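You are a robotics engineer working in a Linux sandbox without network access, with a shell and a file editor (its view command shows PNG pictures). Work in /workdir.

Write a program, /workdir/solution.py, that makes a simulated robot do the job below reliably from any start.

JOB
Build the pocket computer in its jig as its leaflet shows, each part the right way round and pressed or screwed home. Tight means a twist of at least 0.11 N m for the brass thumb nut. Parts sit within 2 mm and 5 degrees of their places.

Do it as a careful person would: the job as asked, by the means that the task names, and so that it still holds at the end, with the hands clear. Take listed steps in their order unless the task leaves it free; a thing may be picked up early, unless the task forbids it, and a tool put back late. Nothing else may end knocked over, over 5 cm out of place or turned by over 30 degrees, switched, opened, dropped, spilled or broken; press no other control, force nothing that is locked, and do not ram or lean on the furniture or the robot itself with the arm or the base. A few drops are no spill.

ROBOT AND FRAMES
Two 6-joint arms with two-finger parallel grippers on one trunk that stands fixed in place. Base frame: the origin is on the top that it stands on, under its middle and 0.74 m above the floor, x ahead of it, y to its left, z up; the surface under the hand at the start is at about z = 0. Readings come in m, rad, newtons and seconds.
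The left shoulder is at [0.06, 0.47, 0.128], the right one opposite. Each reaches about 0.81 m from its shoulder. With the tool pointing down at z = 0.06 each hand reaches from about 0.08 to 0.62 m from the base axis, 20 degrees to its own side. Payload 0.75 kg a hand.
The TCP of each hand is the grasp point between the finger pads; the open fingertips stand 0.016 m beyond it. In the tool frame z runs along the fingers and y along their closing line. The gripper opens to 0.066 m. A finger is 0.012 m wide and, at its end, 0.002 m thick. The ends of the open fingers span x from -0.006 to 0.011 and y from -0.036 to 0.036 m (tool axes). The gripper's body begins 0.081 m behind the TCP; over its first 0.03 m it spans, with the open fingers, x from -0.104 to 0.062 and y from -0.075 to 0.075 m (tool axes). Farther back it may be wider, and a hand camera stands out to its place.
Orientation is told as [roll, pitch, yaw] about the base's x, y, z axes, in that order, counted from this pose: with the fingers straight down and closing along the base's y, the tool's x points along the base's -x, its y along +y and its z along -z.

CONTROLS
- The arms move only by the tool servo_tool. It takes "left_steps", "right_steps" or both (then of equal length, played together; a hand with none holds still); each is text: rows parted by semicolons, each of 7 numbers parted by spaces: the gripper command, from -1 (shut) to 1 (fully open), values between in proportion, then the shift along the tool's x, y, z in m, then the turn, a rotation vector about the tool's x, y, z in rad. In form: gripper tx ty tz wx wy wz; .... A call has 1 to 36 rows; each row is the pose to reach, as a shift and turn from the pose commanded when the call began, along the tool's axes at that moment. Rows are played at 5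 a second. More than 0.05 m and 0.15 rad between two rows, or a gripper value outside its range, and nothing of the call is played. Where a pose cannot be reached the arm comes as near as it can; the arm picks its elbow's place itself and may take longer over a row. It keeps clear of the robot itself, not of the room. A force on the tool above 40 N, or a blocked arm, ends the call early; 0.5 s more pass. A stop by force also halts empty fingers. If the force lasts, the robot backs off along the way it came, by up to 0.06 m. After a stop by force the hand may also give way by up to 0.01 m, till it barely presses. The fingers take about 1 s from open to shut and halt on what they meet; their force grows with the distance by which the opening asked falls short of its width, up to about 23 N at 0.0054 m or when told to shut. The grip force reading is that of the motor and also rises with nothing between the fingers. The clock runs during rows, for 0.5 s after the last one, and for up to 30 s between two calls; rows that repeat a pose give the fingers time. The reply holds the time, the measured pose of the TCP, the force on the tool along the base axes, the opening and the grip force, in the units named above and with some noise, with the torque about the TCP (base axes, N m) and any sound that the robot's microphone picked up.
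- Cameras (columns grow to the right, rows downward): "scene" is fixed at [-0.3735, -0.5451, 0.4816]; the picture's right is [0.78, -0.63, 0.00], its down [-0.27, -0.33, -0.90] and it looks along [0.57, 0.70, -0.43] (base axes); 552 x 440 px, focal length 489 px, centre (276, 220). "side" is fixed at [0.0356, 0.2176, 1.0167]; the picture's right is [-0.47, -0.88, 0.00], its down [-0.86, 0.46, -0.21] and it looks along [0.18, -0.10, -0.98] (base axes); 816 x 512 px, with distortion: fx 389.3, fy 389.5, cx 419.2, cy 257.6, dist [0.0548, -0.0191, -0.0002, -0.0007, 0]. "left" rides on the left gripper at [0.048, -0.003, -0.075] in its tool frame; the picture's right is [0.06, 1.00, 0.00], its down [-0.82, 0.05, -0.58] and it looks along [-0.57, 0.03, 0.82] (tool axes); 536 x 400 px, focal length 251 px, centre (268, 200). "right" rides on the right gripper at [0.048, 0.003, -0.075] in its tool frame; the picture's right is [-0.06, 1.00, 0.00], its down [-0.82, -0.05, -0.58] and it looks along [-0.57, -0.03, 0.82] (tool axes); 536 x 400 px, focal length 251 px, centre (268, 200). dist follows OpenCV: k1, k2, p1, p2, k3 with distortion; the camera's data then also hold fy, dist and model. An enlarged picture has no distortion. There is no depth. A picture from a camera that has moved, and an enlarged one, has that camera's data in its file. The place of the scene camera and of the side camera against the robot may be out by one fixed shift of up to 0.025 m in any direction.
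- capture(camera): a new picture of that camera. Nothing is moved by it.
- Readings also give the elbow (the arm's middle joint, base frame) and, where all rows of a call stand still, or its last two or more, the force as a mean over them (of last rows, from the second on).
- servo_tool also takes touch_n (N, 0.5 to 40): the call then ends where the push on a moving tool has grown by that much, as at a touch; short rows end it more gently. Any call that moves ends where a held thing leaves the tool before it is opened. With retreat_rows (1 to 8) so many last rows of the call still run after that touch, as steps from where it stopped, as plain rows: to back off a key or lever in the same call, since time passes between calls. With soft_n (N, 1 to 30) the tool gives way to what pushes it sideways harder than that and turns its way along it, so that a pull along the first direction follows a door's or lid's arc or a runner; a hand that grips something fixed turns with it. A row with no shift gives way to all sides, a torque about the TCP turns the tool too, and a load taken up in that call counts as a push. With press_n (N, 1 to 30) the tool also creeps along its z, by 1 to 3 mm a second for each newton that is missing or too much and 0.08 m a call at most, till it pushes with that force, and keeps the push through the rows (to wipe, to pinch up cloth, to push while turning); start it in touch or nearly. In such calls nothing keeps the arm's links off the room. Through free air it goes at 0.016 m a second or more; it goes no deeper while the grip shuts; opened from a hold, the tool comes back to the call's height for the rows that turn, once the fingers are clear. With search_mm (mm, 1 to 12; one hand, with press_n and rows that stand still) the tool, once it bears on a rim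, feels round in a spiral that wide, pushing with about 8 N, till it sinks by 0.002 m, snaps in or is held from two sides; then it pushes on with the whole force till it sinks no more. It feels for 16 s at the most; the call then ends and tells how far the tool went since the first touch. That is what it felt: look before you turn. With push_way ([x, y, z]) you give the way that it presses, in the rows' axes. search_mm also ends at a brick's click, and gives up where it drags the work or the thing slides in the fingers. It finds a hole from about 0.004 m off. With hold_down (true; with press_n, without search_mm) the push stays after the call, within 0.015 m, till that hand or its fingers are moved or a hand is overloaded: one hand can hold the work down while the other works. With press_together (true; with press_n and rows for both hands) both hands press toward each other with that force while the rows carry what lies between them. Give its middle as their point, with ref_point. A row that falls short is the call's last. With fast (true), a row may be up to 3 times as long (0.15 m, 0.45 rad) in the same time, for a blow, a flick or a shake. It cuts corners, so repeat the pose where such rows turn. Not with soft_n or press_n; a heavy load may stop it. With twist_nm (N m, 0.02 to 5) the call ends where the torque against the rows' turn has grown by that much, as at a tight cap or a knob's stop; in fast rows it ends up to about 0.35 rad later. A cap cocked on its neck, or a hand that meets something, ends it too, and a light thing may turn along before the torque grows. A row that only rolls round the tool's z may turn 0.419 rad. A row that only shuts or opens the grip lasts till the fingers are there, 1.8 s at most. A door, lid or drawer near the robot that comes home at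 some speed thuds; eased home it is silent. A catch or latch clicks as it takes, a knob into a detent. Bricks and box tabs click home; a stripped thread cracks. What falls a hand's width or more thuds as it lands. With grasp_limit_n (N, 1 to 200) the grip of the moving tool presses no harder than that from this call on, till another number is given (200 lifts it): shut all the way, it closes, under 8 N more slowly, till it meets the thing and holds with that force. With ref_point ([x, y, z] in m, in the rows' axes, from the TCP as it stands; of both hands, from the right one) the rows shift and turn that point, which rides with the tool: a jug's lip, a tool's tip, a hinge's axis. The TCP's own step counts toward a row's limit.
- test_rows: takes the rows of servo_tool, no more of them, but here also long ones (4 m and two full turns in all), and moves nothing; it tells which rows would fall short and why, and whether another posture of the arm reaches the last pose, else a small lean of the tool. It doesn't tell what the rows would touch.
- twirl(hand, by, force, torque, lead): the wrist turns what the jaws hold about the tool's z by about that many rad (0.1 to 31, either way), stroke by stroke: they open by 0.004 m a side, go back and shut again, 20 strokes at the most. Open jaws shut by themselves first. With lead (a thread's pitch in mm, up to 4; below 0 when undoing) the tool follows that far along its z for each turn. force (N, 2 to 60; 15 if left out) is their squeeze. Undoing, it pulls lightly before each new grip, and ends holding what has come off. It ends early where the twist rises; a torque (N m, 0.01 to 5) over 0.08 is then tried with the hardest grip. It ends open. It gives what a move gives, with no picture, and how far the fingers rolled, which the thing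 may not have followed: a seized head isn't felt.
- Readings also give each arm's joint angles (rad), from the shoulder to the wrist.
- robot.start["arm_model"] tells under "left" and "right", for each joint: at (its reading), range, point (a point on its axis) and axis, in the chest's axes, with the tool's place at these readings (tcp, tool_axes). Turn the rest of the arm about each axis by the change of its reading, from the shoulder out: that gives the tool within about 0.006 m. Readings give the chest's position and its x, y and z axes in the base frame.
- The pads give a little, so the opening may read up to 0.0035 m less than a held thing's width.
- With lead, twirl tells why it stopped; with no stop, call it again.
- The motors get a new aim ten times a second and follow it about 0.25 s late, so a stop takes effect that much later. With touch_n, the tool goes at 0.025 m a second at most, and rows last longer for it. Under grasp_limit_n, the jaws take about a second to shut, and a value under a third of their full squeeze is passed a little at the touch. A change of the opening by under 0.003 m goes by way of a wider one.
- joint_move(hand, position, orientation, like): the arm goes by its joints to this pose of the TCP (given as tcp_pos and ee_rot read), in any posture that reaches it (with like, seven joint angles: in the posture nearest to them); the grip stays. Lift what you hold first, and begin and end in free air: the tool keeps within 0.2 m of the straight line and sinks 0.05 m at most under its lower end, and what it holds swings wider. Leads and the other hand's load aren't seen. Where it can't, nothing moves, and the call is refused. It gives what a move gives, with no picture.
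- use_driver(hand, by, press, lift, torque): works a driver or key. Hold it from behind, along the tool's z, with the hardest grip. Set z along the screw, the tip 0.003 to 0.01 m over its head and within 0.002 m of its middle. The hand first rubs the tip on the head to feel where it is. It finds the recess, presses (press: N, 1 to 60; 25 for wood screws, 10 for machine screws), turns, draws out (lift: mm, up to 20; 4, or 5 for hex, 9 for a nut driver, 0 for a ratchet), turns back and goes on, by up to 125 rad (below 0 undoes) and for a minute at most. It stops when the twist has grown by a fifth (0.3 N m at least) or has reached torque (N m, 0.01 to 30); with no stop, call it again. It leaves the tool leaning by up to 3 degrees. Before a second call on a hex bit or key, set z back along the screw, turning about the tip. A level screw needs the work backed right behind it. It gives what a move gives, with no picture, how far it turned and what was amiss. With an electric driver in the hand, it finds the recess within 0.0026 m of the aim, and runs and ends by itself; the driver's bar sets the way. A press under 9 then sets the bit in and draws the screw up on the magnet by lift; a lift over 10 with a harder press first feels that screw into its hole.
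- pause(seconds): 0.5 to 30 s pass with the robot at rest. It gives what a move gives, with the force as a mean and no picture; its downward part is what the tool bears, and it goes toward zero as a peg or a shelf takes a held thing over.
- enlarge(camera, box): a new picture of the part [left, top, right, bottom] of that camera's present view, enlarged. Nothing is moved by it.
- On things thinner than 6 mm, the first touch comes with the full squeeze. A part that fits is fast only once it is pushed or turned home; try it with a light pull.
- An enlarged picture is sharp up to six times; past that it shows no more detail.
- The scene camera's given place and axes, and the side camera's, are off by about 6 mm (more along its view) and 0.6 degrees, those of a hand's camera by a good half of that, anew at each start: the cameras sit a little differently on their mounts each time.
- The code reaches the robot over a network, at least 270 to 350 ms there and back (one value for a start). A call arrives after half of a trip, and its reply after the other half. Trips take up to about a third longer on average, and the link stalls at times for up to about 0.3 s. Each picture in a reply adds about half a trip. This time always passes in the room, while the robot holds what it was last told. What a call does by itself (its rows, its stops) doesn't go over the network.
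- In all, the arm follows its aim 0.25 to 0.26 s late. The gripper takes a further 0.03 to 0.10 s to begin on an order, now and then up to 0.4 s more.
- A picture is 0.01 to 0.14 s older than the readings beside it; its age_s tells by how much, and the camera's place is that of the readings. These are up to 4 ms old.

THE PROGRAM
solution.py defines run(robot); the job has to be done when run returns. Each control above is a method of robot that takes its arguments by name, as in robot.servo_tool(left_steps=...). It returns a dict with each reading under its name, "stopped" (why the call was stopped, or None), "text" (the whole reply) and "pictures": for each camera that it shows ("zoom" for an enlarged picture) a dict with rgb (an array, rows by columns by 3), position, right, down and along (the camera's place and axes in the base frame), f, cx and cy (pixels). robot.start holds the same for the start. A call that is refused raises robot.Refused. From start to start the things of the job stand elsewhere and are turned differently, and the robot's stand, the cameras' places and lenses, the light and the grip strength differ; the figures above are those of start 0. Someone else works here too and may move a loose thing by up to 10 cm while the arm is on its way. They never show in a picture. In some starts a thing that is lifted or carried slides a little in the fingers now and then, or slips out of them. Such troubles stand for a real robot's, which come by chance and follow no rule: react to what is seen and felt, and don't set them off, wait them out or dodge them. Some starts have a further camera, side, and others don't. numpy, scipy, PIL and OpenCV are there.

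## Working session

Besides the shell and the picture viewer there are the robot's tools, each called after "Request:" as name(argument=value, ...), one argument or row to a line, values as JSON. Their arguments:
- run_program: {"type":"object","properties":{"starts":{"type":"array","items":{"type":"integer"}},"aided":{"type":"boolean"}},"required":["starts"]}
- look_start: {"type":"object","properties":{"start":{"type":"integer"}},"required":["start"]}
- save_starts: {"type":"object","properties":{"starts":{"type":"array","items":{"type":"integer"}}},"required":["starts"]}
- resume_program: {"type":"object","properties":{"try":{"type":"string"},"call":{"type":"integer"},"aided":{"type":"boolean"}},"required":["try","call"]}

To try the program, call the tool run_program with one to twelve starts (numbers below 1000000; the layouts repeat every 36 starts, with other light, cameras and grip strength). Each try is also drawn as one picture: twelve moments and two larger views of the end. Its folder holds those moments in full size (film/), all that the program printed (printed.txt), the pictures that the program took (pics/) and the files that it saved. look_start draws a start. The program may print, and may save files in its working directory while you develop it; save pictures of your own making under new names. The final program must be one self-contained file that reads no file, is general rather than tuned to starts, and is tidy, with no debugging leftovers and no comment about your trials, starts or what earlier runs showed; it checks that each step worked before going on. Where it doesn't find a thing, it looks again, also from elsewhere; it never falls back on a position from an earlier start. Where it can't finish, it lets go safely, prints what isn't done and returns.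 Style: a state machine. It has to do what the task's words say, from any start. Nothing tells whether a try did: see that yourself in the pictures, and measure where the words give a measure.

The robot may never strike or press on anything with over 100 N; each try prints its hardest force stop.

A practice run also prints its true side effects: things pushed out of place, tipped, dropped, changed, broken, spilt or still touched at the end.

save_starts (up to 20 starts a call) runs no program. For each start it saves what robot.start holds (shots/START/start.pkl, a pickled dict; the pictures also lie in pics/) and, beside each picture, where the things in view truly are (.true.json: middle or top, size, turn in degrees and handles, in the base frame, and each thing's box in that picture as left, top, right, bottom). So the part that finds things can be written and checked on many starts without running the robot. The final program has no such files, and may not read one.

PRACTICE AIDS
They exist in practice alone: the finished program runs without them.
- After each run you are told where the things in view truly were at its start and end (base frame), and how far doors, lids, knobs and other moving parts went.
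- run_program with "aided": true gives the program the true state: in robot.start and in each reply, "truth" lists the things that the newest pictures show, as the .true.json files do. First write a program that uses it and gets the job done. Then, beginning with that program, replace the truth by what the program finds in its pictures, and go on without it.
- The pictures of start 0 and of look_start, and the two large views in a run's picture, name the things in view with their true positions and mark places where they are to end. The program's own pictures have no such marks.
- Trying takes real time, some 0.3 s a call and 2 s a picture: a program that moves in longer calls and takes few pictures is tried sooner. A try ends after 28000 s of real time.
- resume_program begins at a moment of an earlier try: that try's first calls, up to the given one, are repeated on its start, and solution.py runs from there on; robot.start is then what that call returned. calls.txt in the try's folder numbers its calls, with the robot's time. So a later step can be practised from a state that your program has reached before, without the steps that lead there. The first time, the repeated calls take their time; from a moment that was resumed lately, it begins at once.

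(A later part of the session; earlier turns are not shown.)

```bash
cd /workdir; cat dev/finder.py dev/bench.py
```

```text
from arm import *

# ---------------------------------------------------------------------------- finding things


def shades(rgb):
    """Logarithmic brightness and two measures of hue."""
    opponent = rgb @ OPPONENT.T
    return np.concatenate([np.log(opponent[..., :1] + 20), opponent[..., 1:] / (opponent[..., :1] + 25)], -1)


def resemblance(shade, material):
    """How much shades look like a material, from 0 to 1."""
    expected = shades(np.array(COLOURS[material], np.float32))
    saturation = norm(expected[1:])
    along = expected[1:] / saturation if saturation > 0.01 else np.array([1, 0], np.float32)
    brighter, hue = shade[..., 0] - expected[0], shade[..., 1:] - expected[1:]
    distance = ((brighter / 0.33) ** 2 + (hue @ along / (0.07 + 0.35 * saturation)) ** 2
                + (hue @ (along[::-1] * (1, -1)) / (0.07 + 0.15 * saturation)) ** 2)
    return (1 / (1 + (distance / 4) ** 2)).astype(np.float32)


class Pattern:
    """A shape as seen from above, for finding it in a picture that is mapped onto the bench."""

    def __init__(self, shape, period):
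        self.radius = norm(shape.corners[:, :2], axis=1).max()
        self.cell = np.clip(self.radius / 14, 1.3 * MM, 3 * MM)
        self.half = int((self.radius + 0.012) / self.cell) + 1
        axis = np.arange(-self.half, self.half + 1) * self.cell
        x, y = np.meshgrid(axis, axis)
        depth, _, solid, _ = cast([(shape, pose(np.diag([1.0, -1, -1]), (0, 0, 5)))],
                                  np.c_[x.ravel() / 5, -y.ravel() / 5, np.ones(x.size)])
        self.height = np.median(5 - depth[solid >= 0])
        material = np.array([s.material for s in shape.solids] + ["table"])[solid].reshape(x.shape)
        gap = cv2.distanceTransform((material == "table").astype(np.uint8), cv2.DIST_L2, 3) * self.cell
        masks = {name: material == name for name in set(material.ravel()) - {"table"}}
        self.materials = sorted(masks, key=lambda name: -masks[name].sum())[:3]
        shares = np.array([masks[name].sum() for name in self.materials]) ** 0.5
        layers = [masks[name] / masks[name].sum() * 0.65 * share / shares.sum()
                  for name, share in zip(self.materials, shares)]
        rim = (gap > 0.002 + 0.15 * self.height) & (gap < 0.008 + 0.3 * self.height)
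        self.materials.append("table")
        self.layers = np.dstack(layers + [0.35 * rim / rim.sum()]).astype(np.float32)
        count = max(1, int(period * self.radius / (2.5 * self.cell)))
        self.yaws = np.arange(count) * period / count

    def matches(self, view, hidden, low, high, count):
        """The best poses on the bench between two corners."""
        x, y = np.meshgrid(*[np.arange(a - self.half * self.cell, b + self.half * self.cell, self.cell)
                             for a, b in zip(low, high)])
        pixels = view.project(apply(inv(view.place), np.dstack([x, y, np.full_like(x, self.height)])))
        seen = view.shows(pixels, 0) & (sample(hidden, pixels / 4)[..., 0] < 0.5)
        if seen.sum() < 50:
            return []
        left, top, width, height = cv2.boundingRect(seen.astype(np.uint8))
        crop = np.s_[max(top - self.half, 0):top + height + self.half, max(left - self.half, 0):left + width + self.half]
        x, y, pixels, seen = x[crop], y[crop], pixels[crop], seen[crop]
        if min(x.shape) <= 2 * self.half:
            return []
        shade = shades(sample(view.rgb, pixels))
        maps = np.dstack([np.where(seen, resemblance(shade, name), np.float32(0.35)) for name in self.materials])
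        scores = np.array([cv2.matchTemplate(maps, cv2.warpAffine(
            self.layers, cv2.getRotationMatrix2D((self.half, self.half), -yaw / DEG, 1), self.layers.shape[:2]),
            cv2.TM_CCORR) for yaw in self.yaws])
        best, found = scores.max(0), []
        while len(found) < count and best.max() > 0.5:
            row, column = np.unravel_index(best.argmax(), best.shape)
            middle = row + self.half, column + self.half
            found.append((best.max(), flat_pose(x[middle], y[middle], 0, self.yaws[scores[:, row, column].argmax()])))
            cv2.circle(best, (int(column), int(row)), int(0.7 * self.radius / self.cell), 0, -1)
        return found


def hidden_pixels(view, bodies):
    """Where bodies cover the picture, at a quarter of its size."""
    columns, rows = np.meshgrid(*[np.arange(0, size, 4) for size in view.size])
    covered = cast(bodies, view.rays(np.c_[columns.ravel(), rows.ravel()]))[1] >= 0
    return covered.reshape(rows.shape).astype(np.float32)


def likeness(view, shape, place, others):
    """How well the picture has the shape's colours, and what share of the shape is in sight."""
    outline = view.project(apply(place, shape.corners))
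    low, high = np.maximum(outline.min(0), -view.size), np.minimum(outline.max(0), 2 * view.size)
    step = max(math.sqrt(max(np.prod(high - low), 1) / 4000), 0.7)
    pixels = np.dstack(np.meshgrid(*[np.arange(a, b, step) for a, b in zip(low, high)])).reshape(-1, 2)
    depth, _, solid, _ = cast([(shape, place)], view.rays(pixels))
    shown = np.flatnonzero((solid >= 0) & view.shows(pixels, 0))
    shown = shown[cast(others, view.rays(pixels[shown]))[0] > depth[shown]]
    if len(shown) < 10:
        return 0.0, 0.0
    shade = shades(sample(view.rgb, pixels[shown]))
    material = np.array([s.material for s in shape.solids])[solid[shown]]
    names, counts = np.unique(material, return_counts=True)
    means = [resemblance(shade[material == name], name).mean() + 0.1 for name in names]
    weights = counts ** 0.5 * np.minimum(counts * step ** 2 / 60, 1)
    return math.exp(np.average(np.log(means), weights=weights)) - 0.1, len(shown) / (solid >= 0).sum()


def facing(view, shape, place, others):
    """From 1 where a shape's orange or red mark shows on the expected side, to -1 where it shows on the other."""
    marks = [solid for solid in shape.solids if solid.material in ("orange", "red")]
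    if not marks:
        return 1.0
    middle = np.r_[marks[0].corners.mean(0)[:2], marks[0].corners[:, 2].max()]
    patch = middle + np.array([(x, y, 0) for x in range(-3, 4) for y in range(-3, 4)]) * MM
    votes = []
    for side in (1, -1):
        points = apply(place, patch * (side, side, 1))
        pixels = view.project(points)
        if view.shows(pixels).all() and (cast(others, view.rays(pixels))[0] > points[:, 2]).all():
            rgb = sample(view.rgb, pixels)
            redness = np.percentile((rgb[:, 0] - rgb[:, 2]) / (rgb.mean(1) + 25), 85)
            votes.append(side * np.clip((redness - 0.42) / 0.12, -1, 1))
    return np.mean(votes) if votes else 0.0
from finder import *

# ---------------------------------------------------------------------------- the bench

HAND_SPHERES = np.array([(0, y, -88, 30) for y in (-55, -27, 0, 27, 55)] + [
    (48, 0, -82, 18), (-80, 0, -108, 32), (-45, 0, -112, 26), (0, 0, -135, 35), (0, 0, -185, 40)]) * MM
FINGER_SPHERES = np.array([(2, 18, -48, 26), (3, 9, -14, 15), (4, 3, 9, 7)]) * MM
MAST = [((0, 0, 0), (0, 0, 0.02), 0.044), ((0, 0, 0.02), (0, 0, 0.07), 0.034), ((0, 0, 0.08), (-0.17, 0, 0.55), 0.021)]
SIGHT_LINE = np.array([-0.24, 0.0, 0.97])       # in the tool's frame: the camera's clear view past the fingers
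ARM_ERRORS = np.r_[np.array([1.8, 0.5, 0.5, 3.5, 2.5, 2.0]) * DEG, [4 * MM] * 3, [0.3 * DEG] * 3, [2 * MM] * 3]


def upright(x, y, z, yaw=0.0):
    """The tool's pose with the fingers straight down."""
    return flat_pose(x, y, z, yaw) @ pose(TOOL_DOWN)


def raised(place, height):
    return pose(None, UP * height) @ place


def camera_doubt(place, shift_mm, turn_deg):
    """Covariance of a thing's pose in a camera's frame that comes from not knowing the camera's pose."""
    carry = adjoint(inv(place))
    return carry @ spread(shift_mm, turn_deg) @ carry.T


def segment_distance(points, start, end):
    start, way = np.array(start), np.subtract(end, start)
    return norm(points - start - np.clip((points - start) @ way / (way @ way), 0, 1)[:, None] * way, axis=1)


class Thing:
    """Something on the bench; `period` is the turn after which it looks the same."""

    def __init__(self, name, shape, period=2 * math.pi):
        self.name, self.shape, self.period = name, shape, period
        self.pattern = Pattern(shape, period)
        self.place = None


class Bench:
    """What is known of the workplace, and safe motion and seeing within it."""

    def __init__(self, robot):
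        self.arms = [Arm(robot, "left"), Arm(robot, "right")]
        self.jig = Thing("jig", Shape(jig_shape().solids + shell_shape().solids))
        self.leaflet = Thing("leaflet", leaflet_shape())
        self.sightings, self.finger_fits = [], []

    # -- moving safely

    def clearance(self, arm, posture, opening=OPEN, load=None, floor=-1.0):
        """The least distance of a hand and the points that it carries from anything tall."""
        tool, joints, _ = arm.chain.forward(posture + arm.errors[:6])
        fingers = FINGER_SPHERES + (0, opening / 2, 0, 0)
        spheres = np.vstack([HAND_SPHERES, fingers, fingers * (1, -1, 1, 1)])
        if load is not None:
            spheres = np.vstack([spheres, np.c_[load, np.zeros(len(load))]])
        centres, foot = apply(tool, spheres[:, :3]), joints[1] * (1, 1, 0)
        rods = MAST + [(foot, joints[1], 0.06), (joints[1], joints[2], 0.03)]
        gaps = [segment_distance(centres, start, end) - radius for start, end, radius in rods]
        gaps.append(centres[:, 2] - floor)
        if self.leaflet.place is None:
            gaps.append(np.maximum((0.44 - centres[:, 0]) * 0.866 + centres[:, 2] * 0.5, centres[:, 2] - 0.27))
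        else:
            x, y, z = apply(inv(self.leaflet.place), centres).T
            gaps.append(norm(np.maximum([z * 0.5 - y * 0.866, abs(x) - 0.21, z - 0.265, y - 0.2], 0), axis=0))
        return (np.min(gaps, 0) - spheres[:, 3]).min()

    def route(self, arm, goal, load=None):
        """Postures that lead to a goal over the parts and clear of the mast and the leaflet."""
        start = arm.posture
        height = max(arm.tool()[2, 3], arm.tool(goal)[2, 3], 0.12)
        hub = arm.solve(upright(0.25, 0.22 * arm.side, min(height, 0.24)))
        routes = [[goal], [np.r_[start[:5], goal[5]], goal], [np.r_[goal[:5], start[5]], goal],
                  [np.r_[hub[:5], (start[5] + goal[5]) / 2], goal],
                  [np.r_[hub[:5], start[5]], np.r_[hub[:5], goal[5]], goal]]

        def room(postures):
            return min(self.clearance(arm, posture, arm.opening, load, 0.035) for posture in postures)

        enough = min(0.02, room([start, goal]) - 0.002)
        return max(routes, key=lambda way: min(enough, room(np.vstack(
            [np.linspace(a, b, 14) for a, b in zip([start] + way, way)]))))

    def travel(self, arm, goal, load=None):
        """Takes a hand to a posture, after moving the other one out of its way."""
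        if goal is None:
            raise Setback(f"a place is out of the {arm.hand} arm's reach")
        other = self.arms[arm is self.arms[0]]
        if other.tool()[1, 3] * other.side < 0.34 and not self.parking(arm, goal):
            self.park(other)
        arm.glide(self.route(arm, goal, load))

    def parking(self, arm, goal):
        return arm.tool(goal)[1, 3] * arm.side > 0.34 and arm.tool(goal)[2, 3] > 0.19

    def park(self, arm):
        goal = arm.solve(upright(0.26, 0.38 * arm.side, 0.2))
        self.travel(arm, goal)

    def viewpoint(self, arm, point, distance, yaw=0.0):
        """A posture from which the camera has a clear view of a point, as nearly from above as it can."""
        outward = point[:2] - arm.chain.points[0, :2]
        axis = np.r_[outward[1], -outward[0], 0] / norm(outward)
        for lean in (0, 12, 24, 36, 48):
            for swing in (0, 30, -30, 60, -60, 90, -90, 135, -135, 180):
                rotation = turn(axis * lean * DEG) @ upright(0, 0, 0, yaw + swing * DEG)[:3, :3]
                posture = arm.solve(pose(rotation, point - rotation @ (arm.mount()[:3, 3] + SIGHT_LINE * distance)))
                if posture is not None and self.clearance(arm, posture, floor=0.035) > 0.02:
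                    return posture
        return None

    def look_at(self, arm, point, distance, yaw=0.0):
        posture = self.viewpoint(arm, np.array(point, float), distance, yaw)
        if posture is None:
            return None
        self.travel(arm, posture)
        return arm.look()

    # -- calibration

    def sight_jig(self, arm, view):
        """Fits the jig in a picture and improves the arm's calibration with it. False if it is not there."""
        shape = self.jig.shape
        if any(sighting[0] is arm for sighting in self.sightings):
            guesses = [self.jig.place]
        else:
            matches = self.jig.pattern.matches(view, hidden_pixels(view, [view.fingers]), (0.1, -0.25), (0.4, 0.25), 3)
            guesses = [place @ flat_pose(0, 0, 0, yaw) for _, place in matches for yaw in (0, math.pi)]
        priors = [inv(view.place) @ guess for guess in guesses]
        fits = [fit([view], shape, prior, camera_doubt(prior, 3, 1) + spread((5, 5, 12), 3), [view.fingers])
                for prior in priors]
        best = max(fits, key=lambda found: found.support, default=None)
        if best is None or best.support < 0.72 or best.count < 120:
            return False
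        if self.jig.place is None:
            seen = view.place @ best.place
            self.jig.place = flat_pose(*seen[:2, 3], 0, yaw_of(seen))
        self.sightings.append((arm, view.posture, best))
        self.calibrate()
        return True

    def sight_fingers(self, arm, view):
        """Fits the fingertips in a picture, which tells where the camera sits on the hand."""
        shape, place = view.fingers
        found = fit([view], shape, place, spread(3.5, 0.15))
        if found.support > 0.6:
            self.finger_fits.append((arm, found))

    def calibrate(self):
        """Solves for the errors of both arms and the jig's place from all sightings."""
        prior = np.r_[ARM_ERRORS, ARM_ERRORS, 1, 1, 1] ** -2.0
        for _ in range(4):
            normal = np.diag(prior)
            pull = -prior * np.r_[self.arms[0].errors, self.arms[1].errors, 0, 0, 0]
            terms = []
            for arm, posture, found in self.sightings:
                _, points, axes = arm.chain.forward(posture + arm.errors[:6])
                tool, to_jig = arm.tool(posture), adjoint(inv(self.jig.place))
                twists = np.c_[np.cross(points + arm.errors[12:], axes), axes].T
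                effect = -to_jig @ np.c_[twists, adjoint(tool), np.eye(6, 3)]
                terms.append((arm, effect, np.eye(6)[:, [0, 1, 5]],
                              pose_step(inv(self.jig.place) @ tool @ arm.mount() @ found.place),
                              4 * found.covariance + camera_doubt(found.place, 0.3, 0.08)))
            for arm, found in self.finger_fits:
                terms.append((arm, -np.eye(6, 15, 6), np.zeros((6, 3)), pose_step(arm.mount() @ found.place),
                              4 * found.covariance + spread(0.1, (1, 1, 0.1))))
            for arm, effect, jig_effect, miss, covariance in terms:
                jacobian = np.c_[effect * (arm is self.arms[0]), effect * (arm is self.arms[1]), jig_effect]
                normal += jacobian.T @ inv(covariance) @ jacobian
                pull += jacobian.T @ inv(covariance) @ miss
            change = np.linalg.solve(normal, pull)
            for arm, part in zip(self.arms, (change[:15], change[15:30])):
                arm.errors += part
            self.jig.place = self.jig.place @ flat_pose(change[30], change[31], 0, change[32])

    def learn_arm(self, arm):
        """Calibrates an arm by looking at the jig from several sides."""
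        first = (0.24, 0.04, 0) if self.jig.place is None else self.jig.place[:3, 3]
        for point in (first, (0.2, 0.12, 0), (0.2, -0.12, 0), (0.3, 0.0, 0)):
            view = self.look_at(arm, point, 0.33)
            if view is not None:
                self.sight_fingers(arm, view)
                view.fingers = (view.fingers[0], inv(arm.mount()))
                if self.sight_jig(arm, view):
                    break
        else:
            raise Setback("the jig was not found")
        seen = 0
        for shift, distance, yaw in ((0.12, 0.3, 0), (0.0, 0.21, 80), (0.09, 0.22, 10), (-0.03, 0.2, -80), (0, 0.2, 0)):
            view = self.look_at(arm, self.jig.place[:3, 3] + (0, shift * arm.side, 0), distance, yaw * DEG)
            if view is not None:
                self.sight_fingers(arm, view)
                seen += self.sight_jig(arm, view)
        if seen < 3:
            raise Setback(f"the {arm.hand} camera could not make out the jig")

    def survey(self, arm):
        """Pictures of an arm's half of the bench."""
        points = [(x, 0.22 * arm.side, 0) for x in (0.0, 0.11, 0.22, 0.33, 0.44, 0.55)]
        return [view for view in (self.look_at(arm, point, 0.34) for point in points) if view is not None]
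```

```bash
cd /workdir; cat dev/parts.py dev/seeing.py dev/planner.py
```

```text
from bench import *

# ---------------------------------------------------------------------------- the parts and their seats


class Hold:
    """A way to hold a part: the tool's pose in the part's frame, and the width between the fingers."""

    def __init__(self, x, y, z, yaw, width, tilt, cost, tip=FINGERTIP):
        rotation = turn((0, tilt * DEG, 0)) @ TOOL_DOWN
        self.tool = (flat_pose(x * MM, y * MM, (z + 5 * math.sin(abs(tilt) * DEG)) * MM, yaw * DEG)
                     @ pose(rotation, -rotation @ tip))
        self.width, self.tilt, self.cost = width * MM, tilt, cost + (tilt / 12) ** 2


class Part(Thing):
    """A part to be built in.

    `seat` is its place in the jig and `clear` the height above that at which it is still free, in mm.
    Each grip is where the fingertips go on it, the yaw of the tool, the width there and a cost."""

    def __init__(self, name, shape, seat, clear, grips, period=2 * math.pi):
        super().__init__(name, shape, period)
        self.seat, self.clear = flat_pose(*np.array(seat) * MM), clear * MM
        tip = FINGERTIP * (0, 1, 1) if "nut" in name else FINGERTIP
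        self.holds = [Hold(x, y, z, yaw + flip, width, tilt, cost, tip) for x, y, z, yaw, width, cost in grips
                      for flip in (0, 180) for tilt in (0, 10, -10, 20, -20, 30, -30)]
        self.built_in, self.doubt = None, None
        self.play = (5, 5, 3), (0.7, 0.7, 4 if period > 0.5 else 0.01)
        self.spin = 5 if period < 0.5 else None

    def narrowed(self, doubt):
        """A covariance without the turn that cannot be seen on a round part."""
        doubt = doubt.copy()
        if self.spin is not None:
            doubt[self.spin], doubt[:, self.spin], doubt[self.spin, self.spin] = 0, 0, 1e-10
        return doubt

    def turns(self):
        """The turns that leave the part as it is."""
        return [flat_pose(0, 0, 0, yaw) for yaw in np.arange(0, 6.28, self.period)]


def kit():
    """The parts in the leaflet's order."""
    any_way = 15 * DEG
    cells = [Part("lithium cell", cell_shape(), (x, -33, 10.9), 15.5, [(0, 0, 3, 0, 18, 0)]) for x in (-28, 28)]
    for cell in cells:
        cell.play, cell.spin = ((5, 5, 4), (0.01, 8, 5)), 3
    return [
        Part("main board", board_shape(), (0, 30, 12.9), 7.5, [(0, 0, 0, 0, 50, 0)]),
        Part("processor module", processor_shape(), (-28, 27, 14.9), 3, [(0, 0, 1.5, 90, 44, 0)]),
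        Part("copper heat sink", sink_shape(), (-28, 27, 21.7), 3, [(0, 0, 1, 0, 28, 0), (0, 0, 1, 90, 28, 0)], 90 * DEG),
        Part("round speaker", speaker_shape(), (30, 27, 14.9), 4, [(0, 0, 5, 90, 28, 0)], any_way),
        *cells,
        Part("middle frame", frame_shape(), (0, 0, 8.9), 15, [(0, 0, 16, 0, 16, 0)]),
        *[Part("brass thumb nut", nut_shape(), (x, 0, 31.9), 9.5, [(0, 0, 2.5, 0, 15, 0)], any_way) for x in STUDS],
        Part("screen unit", screen_shape(), (0, 36, 27.9), 4.5, [(0, 0, 5, 0, 56, 0)]),
        Part("keyboard unit", keyboard_shape(), (0, -36, 27.1), 5, [(0, 0, 5.5, 0, 56, 0)]),
    ]
from parts import *

# ---------------------------------------------------------------------------- keeping track of the parts

WORK_AREA = np.array([(-0.12, -0.52), (0.64, 0.52)])
LEAFLET_SLOPE = np.array([0, 0.5, 0.866])


def ruling(views, places):
    """How clearly the leaflet's thin printed lines show, for each of its possible places."""
    rows = [(x, 0, 0) + LEAFLET_SLOPE * h for h in (6, 93, 180, 267) for x in np.linspace(-190, 190, 20)]
    columns = [(x, 0, 0) + LEAFLET_SLOPE * h for x in np.linspace(-201, 201, 5) for h in np.linspace(15, 260, 16)]
    points = np.array(rows + columns) * MM
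    across = np.array([LEAFLET_SLOPE] * len(rows) + [(1, 0, 0)] * len(columns)) * 4 * MM
    total = np.zeros(len(places))
    for view in views:
        grey = np.log(cv2.GaussianBlur(view.image[..., 0], (0, 0), 0.7).clip(1) + 10)
        grey[cv2.resize(hidden_pixels(view, [view.fingers]), view.size) > 0] = 0
        grey[[0, -1]], grey[:, [0, -1]] = 0, 0
        seen = inv(view.place) @ places
        rotations, shifts = seen[:, :3, :3].transpose(0, 2, 1), seen[:, None, :3, 3]
        left, line, right = (sample(grey, view.project((points + k * across) @ rotations + shifts))[..., 0]
                             for k in (-1, 0, 1))
        darker, lighter = np.minimum(left, right), np.maximum(left, right)
        total += ((np.clip(darker - line, 0, 0.04) - np.clip(line - lighter, 0, 0.04)) * (darker > 4.9)).sum(1)
    return total / 0.04


class Lookout(Bench):
    """Finds the parts and follows them from picture to picture."""

    def __init__(self, robot):
        super().__init__(robot)
        self.parts, self.rack = kit(), rack_shape()
        self.assembly = self.jig.shape

    def bodies(self, without=None):
        """The shapes and places of all that is known to lie on the bench."""
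        bodies = [(self.assembly, self.jig.place), (self.rack, self.jig.place)]
        bodies += [(thing.shape, thing.place) for thing in self.parts
                   if thing.place is not None and thing.built_in is None and thing is not without]
        return bodies + [(self.leaflet.shape, self.leaflet.place)] * (self.leaflet.place is not None)

    def scenery(self, view, without=None):
        return [(shape, inv(view.place) @ place) for shape, place in self.bodies(without)] + [view.fingers]

    def find_leaflet(self, views):
        def best(place, xs, ys, yaws, count=1):
            places = np.array([place @ flat_pose(x * MM, y * MM, 0, yaw * DEG) for x in xs for y in ys for yaw in yaws])
            scores = ruling(views, places)
            return [(scores[k], places[k]) for k in np.argsort(-scores)[:count]]

        rough = best(self.jig.place, [0], range(130, 330, 2), np.arange(-12, 12.1, 0.75), 6)
        _, place = max((best(place, range(-220, 220, 2), [0], [0])[0] for _, place in rough), key=lambda c: c[0])
        score, place = best(place, range(-6, 7, 2), range(-8, 9, 2), np.arange(-2, 2.1, 0.5))[0]
        self.leaflet.score = score
        if score > 60:
            self.leaflet.place = place

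    def examine(self, view, part, place, doubt):
        """Fits a part near a place. Gives a score for it being there, from 0 to 1, and the fit."""
        prior, others = inv(view.place) @ place, self.scenery(view, part)
        found = fit([view], part.shape, prior, part.narrowed(doubt), others)
        like, shown = likeness(view, part.shape, found.place, others)
        found.like, found.shown = like, shown
        found.facing = facing(view, part.shape, found.place, others)
        amount = min(1.0, shown / 0.25, found.count / 10)
        return math.sqrt(found.support * like) * amount * (0.8 + 0.2 * found.facing), found

    def adopt(self, view, part, found):
        part.place, part.doubt = view.place @ found.place, 4 * found.covariance + spread(0.05, 0.01)

    def discover(self, part, views, area=WORK_AREA):
        """Searches pictures for a part. False if it is in none of them."""
        candidates = []
        for view in views:
            hidden = hidden_pixels(view, [body for body in self.scenery(view, part) if body[0] is not self.rack])
            reach = 0.06 + 0.6 * view.place[2, 3]
            low, high = np.maximum(view.place[:2, 3] - reach, area[0]), np.minimum(view.place[:2, 3] + reach, area[1])
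            if (low < high).all():
                candidates += [(score, view, place) for score, place in part.pattern.matches(view, hidden, low, high, 2)]
        taken = [other.place[:2, 3] for other in self.parts if other is not part and other.place is not None]
        candidates = [c for c in candidates if all(norm(c[2][:2, 3] - spot) > 0.014 for spot in taken)]
        results = []
        for score, view, place in sorted(candidates, key=lambda c: -c[0])[:5]:
            for flip in (0, math.pi) if part.period > math.pi else (0,):
                results.append((*self.examine(view, part, place @ flat_pose(0, 0, 0, flip), spread(*part.play)), view))
        self.results = results
        score, found, view = max(results, key=lambda result: result[0], default=(0, None, None))
        if score < 0.6:
            return False
        self.adopt(view, part, found)
        return True
from seeing import *

# ---------------------------------------------------------------------------- choosing hand and hold

CARRY_HEIGHT = 0.065
FINGER_MARGIN = 0.005


class Move:
    """One hand's way of taking a part from one place to another."""

    def __init__(self, arm, hold, source, target, cost):
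        self.arm, self.hold, self.source, self.target, self.cost = arm, hold, source, target, cost


def finger_points(opening):
    """Points on the outside of both fingers, in the tool's frame."""
    return np.array([(x, side * (opening / MM / 2 + y), 16 - h) for side in SIDES for h in (0, 4, 8, 14, 20, 28, 40)
                     for x in (-1.3 - 0.35 * h, 3.7, 8.7 + 0.19 * h) for y in (0, 1.7 + 0.465 * h)]) * MM


def ready_opening(hold):
    return min(hold.width + 2 * FINGER_MARGIN, OPEN)


class Planner(Lookout):

    def reach_cost(self, arm, hold, place):
        """How awkward it is for an arm to hold a part at a place and to lift it from there."""
        tool = place @ hold.tool
        posture = arm.solve(tool)
        above = None if posture is None else arm.solve(raised(tool, CARRY_HEIGHT + 0.015 - place[2, 3]))
        if above is None or max(abs(posture[5]), abs(above[5])) > 2.9:
            return math.inf
        room = min(self.clearance(arm, each, ready_opening(hold)) for each in (posture, above))
        if room < -0.004:
            return math.inf
        return (max(0.02 - room, 0) / 0.008) ** 2 + (max(0.8 - above[2], 0) / 0.25) ** 2

    def crowd_cost(self, part, hold, place):
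        """How near the open fingers come to the part's neighbours."""
        points = apply(place @ hold.tool, finger_points(ready_opening(hold)))
        gap = min(shape.distance(apply(inv(at), points), 0.005) for shape, at in self.bodies(part))
        return ((0.005 - gap) / 0.002) ** 2

    def take_cost(self, arm, part, hold, place):
        cost = self.reach_cost(arm, hold, place)
        return cost + self.crowd_cost(part, hold, place) if cost < math.inf else cost

    def seat_of(self, part):
        return self.jig.place @ part.seat

    def takes(self, part, arm, hold, place):
        """The cheapest way of taking a part that lies at a place with a hold: its cost and the part's pose."""
        return min(((self.take_cost(arm, part, hold, place @ twist), place @ twist) for twist in part.turns()),
                   key=lambda option: option[0])

    def plan(self, part, views):
        """The next move of a part: to its seat, or else to a free spot from which it can go there."""
        seat = self.seat_of(part)
        endings = [(hold.cost + self.reach_cost(arm, hold, seat), arm, hold) for arm in self.arms for hold in part.holds]
        endings = sorted((ending for ending in endings if ending[0] < math.inf), key=lambda ending: ending[0])
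        best = Move(None, None, None, None, math.inf)
        for cost, arm, hold in endings:
            if cost < best.cost:
                take, source = self.takes(part, arm, hold, part.place)
                if cost + take < best.cost:
                    best = Move(arm, hold, source, seat, cost + take)
        if best.cost > RELAY_COST + endings[0][0]:
            best = self.plan_relay(part, endings, views, best)
        if best.arm is None:
            raise Setback(f"no hand can take the {part.name}")
        return best

    def plan_relay(self, part, endings, views, best):
        starts = []
        for arm in self.arms:
            for hold in part.holds:
                cost, source = self.takes(part, arm, hold, part.place)
                starts.append((cost + 0.3 * hold.cost, arm, hold, source))
        starts = sorted((start for start in starts if start[0] < math.inf), key=lambda start: start[0])[:6]
        if not starts:
            return best
        floor = RELAY_COST + starts[0][0] + endings[0][0]
        for spot_cost, spot in self.free_spots(part, views, starts[0][1], endings[0][1]):
            if floor + spot_cost > best.cost - 0.2:
                break
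            first = min(((cost + self.take_cost(arm, part, hold, spot), arm, hold, source)
                         for cost, arm, hold, source in starts), key=lambda option: option[0])
            if first[0] < math.inf:
                second = min(cost + self.take_cost(arm, part, hold, spot) for cost, arm, hold in endings[:6])
                total = RELAY_COST + spot_cost + first[0] + second
                if total < best.cost:
                    best = Move(*first[1:], spot, total)
        return best

    def free_spots(self, part, views, giver, taker, count=150):
        """Poses on the bench where a part would lie clear of everything, those in easy reach first."""
        cell = 0.004
        x, y = np.meshgrid(*[np.arange(low, high, cell) for low, high in WORK_AREA.T])
        floor = np.dstack([x, y, np.zeros_like(x)])
        bare = np.zeros(x.shape, bool)
        for view in views:
            seen = apply(inv(view.place), floor)
            pixels = view.project(seen)
            shade = shades(sample(view.rgb, pixels))
            bare |= (view.shows(pixels) & (norm(seen, axis=2) < 1.35 * view.place[2, 3]) & (shade[..., 0] > 4.95)
                     & (norm(shade[..., 1:], axis=2) < 0.08))
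        bare = bare.astype(np.uint8)
        for shape, place in self.bodies(part):
            outline = cv2.convexHull(np.rint((apply(place, shape.corners)[:, :2] - WORK_AREA[0]) / cell).astype(np.int32))
            cv2.fillConvexPoly(bare, outline, 0)
        cv2.circle(bare, np.rint(-WORK_AREA[0] / cell).astype(int).tolist(), int(0.05 / cell), 0, -1)
        room = cv2.distanceTransform(bare, cv2.DIST_L2, 5) * cell
        footprint = np.array([(a, b, 0) for a in np.linspace(part.shape.low[0], part.shape.high[0], 9)
                              for b in np.linspace(part.shape.low[1], part.shape.high[1], 7)])
        centres = floor[::3, ::3][room[::3, ::3] > 0.015]
        stretch = np.max([norm(centres[:, :2] - arm.chain.points[0, :2], axis=1) for arm in (giver, taker)], 0)
        spots = []
        for yaw in np.arange(12) * 30 * DEG:
            points = centres[:, None] + apply(flat_pose(0, 0, 0, yaw), footprint)
            gap = sample(room, (points[..., :2] - WORK_AREA[0]) / cell)[..., 0].min(1)
            cost = (np.maximum(0.025 - gap, 0) / 0.012) ** 2 + (np.maximum(stretch - 0.5, 0) / 0.08) ** 2
            spots += [(c, flat_pose(*centre, yaw)) for c, centre in zip(cost[gap > 0.007], centres[gap > 0.007])]
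        np.random.default_rng(0).shuffle(spots)
        return sorted(spots, key=lambda spot: spot[0])[:count]


RELAY_COST = 2.5
```

```bash
cd /workdir; cat dev/handling.py dev/harness.py dev/base.py solution.py show.sh ovm.py dev/d6.py
```

```text
from planner import *

# ---------------------------------------------------------------------------- taking and placing


def note(*words):
    pass


def offset(target, place):
    """The step from a target to a place, in mm and degrees."""
    return pose_step(inv(target) @ place) / np.repeat([MM, DEG], 3)


class Handler(Planner):

    def go(self, arm, tool, pace=1.0):
        """Moves the tool along a short, straight way."""
        way = pose_step(inv(arm.tool()) @ tool)
        if norm(way[:3]) < 0.008 and norm(way[3:]) < 5 * DEG:
            waypoints = [arm.trim(tool)]
        else:
            count = 1 + int(norm(way[:3]) / 0.025)
            waypoints = [arm.reach(arm.tool() @ step_pose(way * (k + 1) / count)) for k in range(count)]
        if any(posture is None for posture in waypoints) or not arm.glide(waypoints, pace):
            raise Setback(f"the {arm.hand} arm could not move as planned")

    def rise(self, arm, height):
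        """Lifts the fingertips to a height."""
        tool = arm.tool()
        missing = height - apply(tool, FINGERTIP)[2]
        if missing > 0.003:
            self.go(arm, raised(tool, missing))

    def follow(self, view, part, shift_mm, turn_deg):
        """Fits a loose part near where it was last seen."""
        doubt = part.doubt + camera_doubt(inv(view.place) @ part.place, shift_mm, turn_deg) * 1
        score, found = self.examine(view, part, part.place, doubt)
        note("follow", part.name, score, found, offset(part.place, view.place @ found.place), view, part)
        if score > 0.55:
            self.adopt(view, part, found)
        return score > 0.55

    def take(self, part, move):
        arm, hold = move.arm, move.hold
        part.place = move.source
        arm.ask_opening(OPEN)
        self.travel(arm, arm.reach(raised(part.place @ hold.tool, CARRY_HEIGHT - part.place[2, 3])))
        part.doubt = spread(*part.play)
        if not self.follow(arm.look(), part, 1, 0.2):
            raise Setback(f"the {part.name} is not where it was")
        arm.ask_opening(ready_opening(hold))
        self.go(arm, raised(part.place @ hold.tool, part.shape.high[2] + 0.006))
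        self.follow(arm.look(), part, 0.5, 0.2)
        self.go(arm, part.place @ hold.tool, 0.5)
        for attempt in range(4):
            self.follow(arm.look(), part, 0.3, 0.1)
            miss = offset(part.place @ hold.tool, arm.tool())
            note("take miss", miss)
            if attempt == 3 or (abs(miss) < (1.5, 1.2, 0.8, 2, 2, 2)).all():
                break
            self.go(arm, part.place @ hold.tool)
        self.in_hand = inv(arm.tool()) @ part.place
        arm.set_opening(0)
        note("closed", arm.opening / MM, arm.reply[arm.hand + "_grasp_force"])
        if not hold.width - 0.005 < arm.opening < hold.width + 0.002:
            raise Setback(f"the fingers did not close on the {part.name}")
        part.place = None
        self.hand_doubt = spread(1.2, (1.5, 1.5, 2 if part.period > 0.5 else 0.01))
        self.go(arm, raised(arm.tool(), CARRY_HEIGHT - move.source[2, 3]))
        self.view_held(arm, part)

    def view_held(self, arm, part, view=None):
        view = view or arm.look()
        prior = arm.tool() @ self.in_hand
        score, found = self.examine(view, part, prior, self.hand_doubt)
        note("held", part.name, score, found, offset(prior, view.place @ found.place), view, part)
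        if score > 0.5:
            self.in_hand = arm.mount() @ found.place
            self.hand_doubt = 4 * found.covariance + spread(0.3, (0.4, 0.4, 0.4 if part.period > 0.5 else 0.01))
        return view

    def view_jig(self, view, others, shift_mm, turn_deg):
        prior = inv(view.place) @ self.jig_expected
        found = fit([view], self.assembly, prior, camera_doubt(prior, shift_mm, turn_deg), others)
        note("jig", found.support, found.count, offset(self.jig_expected, view.place @ found.place), view, (self.assembly, found.place, others))
        self.jig_now = view.place @ found.place if found.support > 0.6 else self.jig_expected

    def misfit(self, arm, part, shift_mm=0.4, turn_deg=0.15):
        """Looks at a held part and the jig. Gives the part's offset from its seat."""
        view = self.view_held(arm, part)
        self.view_jig(view, [view.fingers, (part.shape, inv(arm.mount()) @ self.in_hand)], shift_mm, turn_deg)
        miss = offset(self.jig_now @ part.seat, arm.tool() @ self.in_hand)
        note("misfit", miss, arm.opening / MM)
        return miss

    def rehearse(self, arm, part, hold):
        self.jig_expected = self.jig.place
        arm.ask_opening(OPEN)
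        self.travel(arm, arm.reach(raised(self.seat_of(part) @ hold.tool, CARRY_HEIGHT - part.seat[2, 3])))
        view = arm.look()
        self.view_jig(view, [view.fingers], 1.2, 0.4)
        self.jig_expected = self.jig_now

    def over_seat(self, part, height):
        return self.jig_now @ raised(part.seat, height) @ inv(self.in_hand)

    def bring(self, part, arm):
        self.jig_now = self.jig_expected
        load = apply(self.in_hand, part.shape.corners)
        self.travel(arm, arm.reach(self.over_seat(part, CARRY_HEIGHT - part.seat[2, 3])), load)
        self.misfit(arm, part)
        self.go(arm, self.over_seat(part, part.clear + 0.003))
        for attempt in range(6):
            miss = self.misfit(arm, part)
            if attempt == 5 or (norm(miss[:2]) < 0.6 and abs(miss[5]) < 0.5):
                break
            self.go(arm, self.over_seat(part, part.clear + 0.003))

    def record(self, part, place):
        part.built_in = place
        self.assembly = Shape(self.assembly.solids + [solid.moved(place) for solid in part.shape.solids])
"""dev only: logging, overlays, checkpoints"""
import sys,os,pickle,time,glob,traceback
from base import Log
import handling
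from handling import *
from tools import draw,save
np.set_printoptions(precision=2,suppress=True,linewidth=200)
class H:
    out=None; robot=None; B=None; n=0; pics=True
def fmt(w):
    if isinstance(w,Fit): return f"[s{w.support:.2f} n{w.count} l{getattr(w,'like',0):.2f} v{getattr(w,'shown',0):.2f} f{getattr(w,'facing',0):.1f}]"
    if isinstance(w,(float,np.floating)): return f'{w:.2f}'
    return str(w)
def note(*words):
    words=list(words); tag=''
    if len(words)>2 and isinstance(words[-2],View):
        what=words.pop(); view=words.pop()
        if H.pics:
            if isinstance(what,Part): f=[w for w in words if isinstance(w,Fit)][0]; what=(what.shape,f.place,H.B.scenery(view,what))
            H.n+=1; tag=f' o{H.n:03d}'; os.makedirs('ov',exist_ok=True)
            cv2.imwrite(f'ov/{H.n:03d}.jpg',draw(view,[what[:2]],2,what[2])[:,:,::-1],[1,88])
    print(f'#{len(H.robot.log)-1+H.base}',*map(fmt,words),tag,file=H.out,flush=True)
def say(arm,tag=''):
    r=arm.reply; h=arm.hand
    note(tag,'F',np.array(r.get(h+'_mean force',r[h+'_force'])),'M',np.array(r[h+'_moment']),'w',arm.opening/MM,'|',r['stopped'],'|',extra(r))
def extra(r):
    return ' / '.join(l for l in r['text'].split('\n') if l and not l.startswith(('left_','right_','time_s','chest')))
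def checkpoint(name):
    B=H.B
    for a in B.arms: a.robot=None
    os.makedirs('ck',exist_ok=True); n=len(H.robot.log)-1+H.base
    pickle.dump((n,B),open(f'ck/{n}.pkl','wb'))
    for a in B.arms: a.robot=H.robot
    note('CHECKPOINT',name)
def start(robot,cls):
    """fresh start, or the state checkpointed at the moment resumed"""
    H.robot=robot=Log(robot); H.out=open('out.txt','w'); H.base=0
    for m in list(sys.modules.values()):
        if getattr(m,'note',None) is not None and '/workdir/dev' in (getattr(m,'__file__','') or '') and m.__name__!='harness': m.note=note
    if not os.path.exists('/workdir/resume.txt'):
        H.B=cls(robot); return H.B,True
    H.base,B=pickle.load(open(open('/workdir/resume.txt').read().strip(),'rb'))
    B.__class__=cls
    for a in B.arms: a.robot=robot
    for p,q in zip(B.parts,kit()):
        for k,v in q.__dict__.items():
            if k not in('place','doubt','built_in'): setattr(p,k,v)
    H.B=B; return B,False
def finish():
    H.robot.save(); H.out.close()
import numpy as np, cv2, time, pickle
from scipy.spatial.transform import Rotation as Rot
R0=np.diag([-1.,1,-1])
def Rof(e): return Rot.from_euler('xyz',e).as_matrix()@R0
def eof(R): return Rot.from_matrix(R@R0).as_euler('xyz')
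def T_(R,p):
    T=np.eye(4);T[:3,:3]=R;T[:3,3]=p;return T
def rv(w): return Rot.from_rotvec(w).as_matrix()
def lg(R): return Rot.from_matrix(R).as_rotvec()
inv=np.linalg.inv
class Log:
    """wraps robot; logs every call (pictures without pixels; they lie in pics/NNN_cam.png)"""
    def __init__(s,robot):
        s.robot=robot; s.log=[('start',{},robot.start)]; s.start=robot.start; s.Refused=robot.Refused; s.tag=None
    def __getattr__(s,n):
        def f(**k):
            try: r=getattr(s.robot,n)(**k)
            except s.Refused as e:
                s.log.append((n,dict(k,tag=s.tag),dict(refused=str(e)))); raise
            c=dict(r); c['pictures']={a:{x:y for x,y in p.items() if x!='rgb'} for a,p in (r.get('pictures') or {}).items()}
            s.log.append((n,dict(k,tag=s.tag),c)); return r
        return f
    def save(s): pickle.dump(s.log,open('log.pkl','wb'))
import sys; sys.path.insert(0,'/workdir/dev')
from harness import *
def run(robot):
    B,fresh=start(robot,Handler); R=H.robot
    def at(p,a): return offset(B.jig_now@p.seat,a.tool()@B.in_hand)
    def truth(p):
        T=R.log[-1][2].get('truth') or []
        if isinstance(T,dict): T=T.get('things',T)
        note('truth',[(t['centre'],t['yaw'],t['tilt']) for t in T if t['name']==p.name and t['centre'][2]>.02])
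    def nutview(p,a):
        v=a.look(); prior=inv(v.place)@B.jig_now
        f=fit([v],p.shape,prior@raised(p.seat,.003),spread((.7,.7,3),(1,1,.01)),[v.fingers,(B.assembly,prior)])
        note('nut',f,offset(prior@p.seat,f.place),v,(p.shape,f.place,[v.fingers,(B.assembly,prior)])); truth(p)
    def roll(a,to,step=.4,**o):
        c=a.chain.solve(a.command,a.posture)[5]; n=int(abs(to-c)/step)+1
        keep=a.command@step_pose((0,0,0,0,0,(to-c)*B.sg))
        a.send([(0,0,0,0,0,(to-c)*B.sg*min(k+1,n)/n) for k in range(n+2)],**o)
        if not a.reply['stopped']: a.command=keep
        say(a,f'roll to {to:.3f} lag {1e3*(to-a.posture[5]):.0f}')
    def limit(a,n):
        c=a.command; a.grip=-1; a.send(np.zeros((2,6)),grasp_limit_n=n); a.command=c; note('grip',a.opening/MM,a.reply[a.hand+'_grasp_force'])
    try:
        if fresh:
            V=[]
            for a in B.arms: a.rebase()
            for a in B.arms: B.learn_arm(a); V.append(B.survey(a))
            B.find_leaflet(V[0][2:]+V[1][2:]); V=V[0]+V[1]
            for p in sorted(B.parts,key=lambda p:-p.pattern.radius): B.discover(p,V)
            B.V=V
        for p in B.parts[6:]:
            if p.built_in is not None: continue
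            checkpoint(p.name)
            for k in range(3):
                m=B.plan(p,B.V); a=m.arm; note('plan',a.hand,m.hold.tilt,m.cost)
                B.rehearse(a,p,m.hold)
                try: B.take(p,m); break
                except Setback as e:
                    note('SETBACK',e); a.ask_opening(OPEN); B.rise(a,.07); c=p.place[:3,3]*(1,1,0); p.place=None
                    B.V=B.V+[B.look_at(a,c,.3)]; note(B.discover(p,B.V[-1:]))
            note('in hand',offset(inv(m.hold.tool),B.in_hand))
            B.bring(p,a); say(a,'hover')
            B.m=m; checkpoint('hover '+p.name)
            def line(d=(0,0)): return a.trim(B.jig_now@flat_pose(d[0]*MM,d[1]*MM)@raised(p.seat,at(p,a)[2]*MM)@inv(B.in_hand))
            def lower():
                for k in range(12):
                    h=at(p,a)[2]; a.push(line(),4); say(a,f'lower {at(p,a)}')
                    if h-at(p,a)[2]<.5: break
                B.misfit(a,p); truth(p)
            lower()
            checkpoint('down '+p.name)
            if 'nut' in p.name:
                B.sg=np.sign(a.chain.axes[5]@a.chain.tool[:3,2]); note('sg',B.sg)
                q=line(); a.push(q,2); first=p is B.parts[7]
                for k in range(6):
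                    a.set_opening(.023); nutview(p,a); roll(a,-2.6*B.sg)
                    a.push(np.r_[a.trim(B.jig_now@raised(p.seat,.006)@flat_pose(0,0,0,yaw_of(inv(B.jig_now)@a.tool())-math.pi)@pose(TOOL_DOWN,(0,0,.016)))[:5],a.posture[5]],0); say(a,'centre')
                    limit(a,5 if first else 10)
                    for t in (-1.3,0,1.3,2.6): roll(a,t*B.sg)
                a.set_opening(.023); nutview(p,a); roll(a,-2.*B.sg); limit(a,200)
                for t in (.02,.04,.06,.08,.1,.15,.2,.3,.5)+((1,2) if not first else ()): roll(a,(t-2)*B.sg)
                a.set_opening(.023); nutview(p,a)
            else:
                if 'unit' in p.name:
                    for d in ((0,-1.5),(0,1.5),(1.5,0),(-1.5,0),(0,-3),(0,3),(3,0),(-3,0),(0,0)):
                        a.push(line(d),3); say(a,f'probe {d} {at(p,a)}')
                    B.misfit(a,p); truth(p)
                for f in (8,)+((15,22,30) if 'unit' in p.name else ()):
                    a.push(line(),f); say(a,f'press {f} {at(p,a)}')
                B.misfit(a,p); truth(p)
                a.push(line(),0); say(a,f'relax {at(p,a)}')
                a.set_opening(m.hold.width+.005); say(a,f'open {at(p,a)}')
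            B.rise(a,apply(a.tool(),FINGERTIP)[2]+.012); a.ask_opening(OPEN); B.rise(a,.075)
            v=a.look(); prior=inv(v.place)@B.jig_now; truth(p)
            j=fit([v],B.assembly,prior,camera_doubt(prior,1,.3),[v.fingers,(p.shape,prior@p.seat)])
            f=fit([v],p.shape,j.place@p.seat,p.narrowed(spread(1.5,2)),[v.fingers,(B.assembly,j.place)])
            note('seated',j.support,f,offset(j.place@p.seat,f.place),v,(p.shape,f.place,[v.fingers,(B.assembly,j.place)]))
            B.record(p,inv(j.place)@f.place)
        a=B.arms[1]
        for yaw in (0,90):
            rot=turn((0.9,0,0))@upright(0,0,0,yaw*DEG)[:3,:3]; q=a.solve(pose(rot,B.jig.place[:3,3]+(0,0,.03)-rot@(a.mount()[:3,3]+SIGHT_LINE*.2)))
            if q is not None and B.clearance(a,q,floor=.0)>.01: B.travel(a,q); a.look()
        sp=robot.start['pictures']['scene'] if fresh else None
        if sp:
            B.park(a); x=inv(camera_pose(sp))@np.r_[B.jig.place[:2,3],.025,1]; u=x[:2]/x[2]*sp['f']+(sp['cx'],sp['cy'])
            R.enlarge(camera='scene',box=[int(u[0]-55),int(u[1]-40),int(u[0]+55),int(u[1]+40)])
    except Exception: note(traceback.format_exc())
    finally: finish()
#!/bin/bash
# show.sh run pattern
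cat /workdir/runs/$1/out.txt | tr -s ' ' | sed -E 's/(left|right) joints allow a turn[^]]*\]( \/ )?//; s/\| None \|//' | grep -E "$2" | cut -c1-${3:-220}
import sys,cv2,glob
from mont import mont
d=sys.argv[1]; cols=int(sys.argv[2]); sc=float(sys.argv[3]); ims=[]
for a in sys.argv[4:]:
    n,*c=a.split(':'); im=cv2.imread(f'/workdir/runs/{d}/ov/{int(n):03d}.jpg')[:,:,::-1].copy()
    if c: im=im[100:560,250:820].copy()
    cv2.putText(im,n,(5,25),0,.9,(255,0,0),2); ims.append(im)
mont(ims,cols,'/tmp/m.png',sc)
import d0,json
from d0 import *
from planner import *
def truthbench(s):
    d=pickle.load(open(f'/workdir/shots/{s}/start.pkl','rb')); T={}
    for f in glob.glob(f'/workdir/shots/{s}/pics/*.true.json'):
        for t in json.load(open(f))['things']: T[(t['name'],tuple(t['centre']))]=t
    T=list(T.values()); B=Planner(Fake(d))
    sh=[t for t in T if t['name']=='back shell']
    B.jig.place=flat_pose(*(sh[0]['centre'][:2] if sh else (.245 if s!=14 else .195,0)),0,-90*DEG)
    lf=[t for t in T if t['name']=='pocket computer leaflet']
    B.leaflet.place=flat_pose(*lf[0]['centre'][:2],0,lf[0]['yaw']*DEG)@flat_pose(0,-.0995) if lf else B.jig.place@flat_pose(0,.22)
    for p in B.parts:
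        t=[t for t in T if t['name']==p.name and not t.get('used')]
        if t: t[0]['used']=1; p.place=flat_pose(*t[0]['centre'][:2],max(t[0]['centre'][2]-.009,0)*('cell' in p.name),t[0]['yaw']*DEG)
    return B
class Wide(View):
    def __init__(s):
        im=np.full((400,400,3),180,np.uint8); View.__init__(s,dict(rgb=im,f=1000,cx=200,cy=200),np.array([180.]*3)); s.place=pose(np.diag([1.,-1,-1]),(.25,0,3))
if __name__=='__main__':
  for s in map(int,sys.argv[1:]):
    B=truthbench(s); t0=time.time(); o=[]
    for p in B.parts:
        if p.place is None: o.append('?'); continue
        txt=p.name.split()[-1][:4]+':'
        for k in range(3):
            try: m=B.plan(p,[Wide()])
            except Setback as e: txt+='FAIL'; break
            txt+=m.arm.hand[0].upper()+(f'{m.hold.tilt}' if m.hold.tilt else '')+(f'[{m.cost:.1f}]' if m.cost>1.5 else '')
            if np.allclose(m.target,B.seat_of(p)): break
            p.place=m.target; txt+=f'>({m.target[0,3]:.2f},{m.target[1,3]:.2f})'
        p.built_in=p.seat; o.append(txt)
    print(s,B.jig.place[:2,3],' '.join(o),f'{time.time()-t0:.0f}s',flush=True)
```

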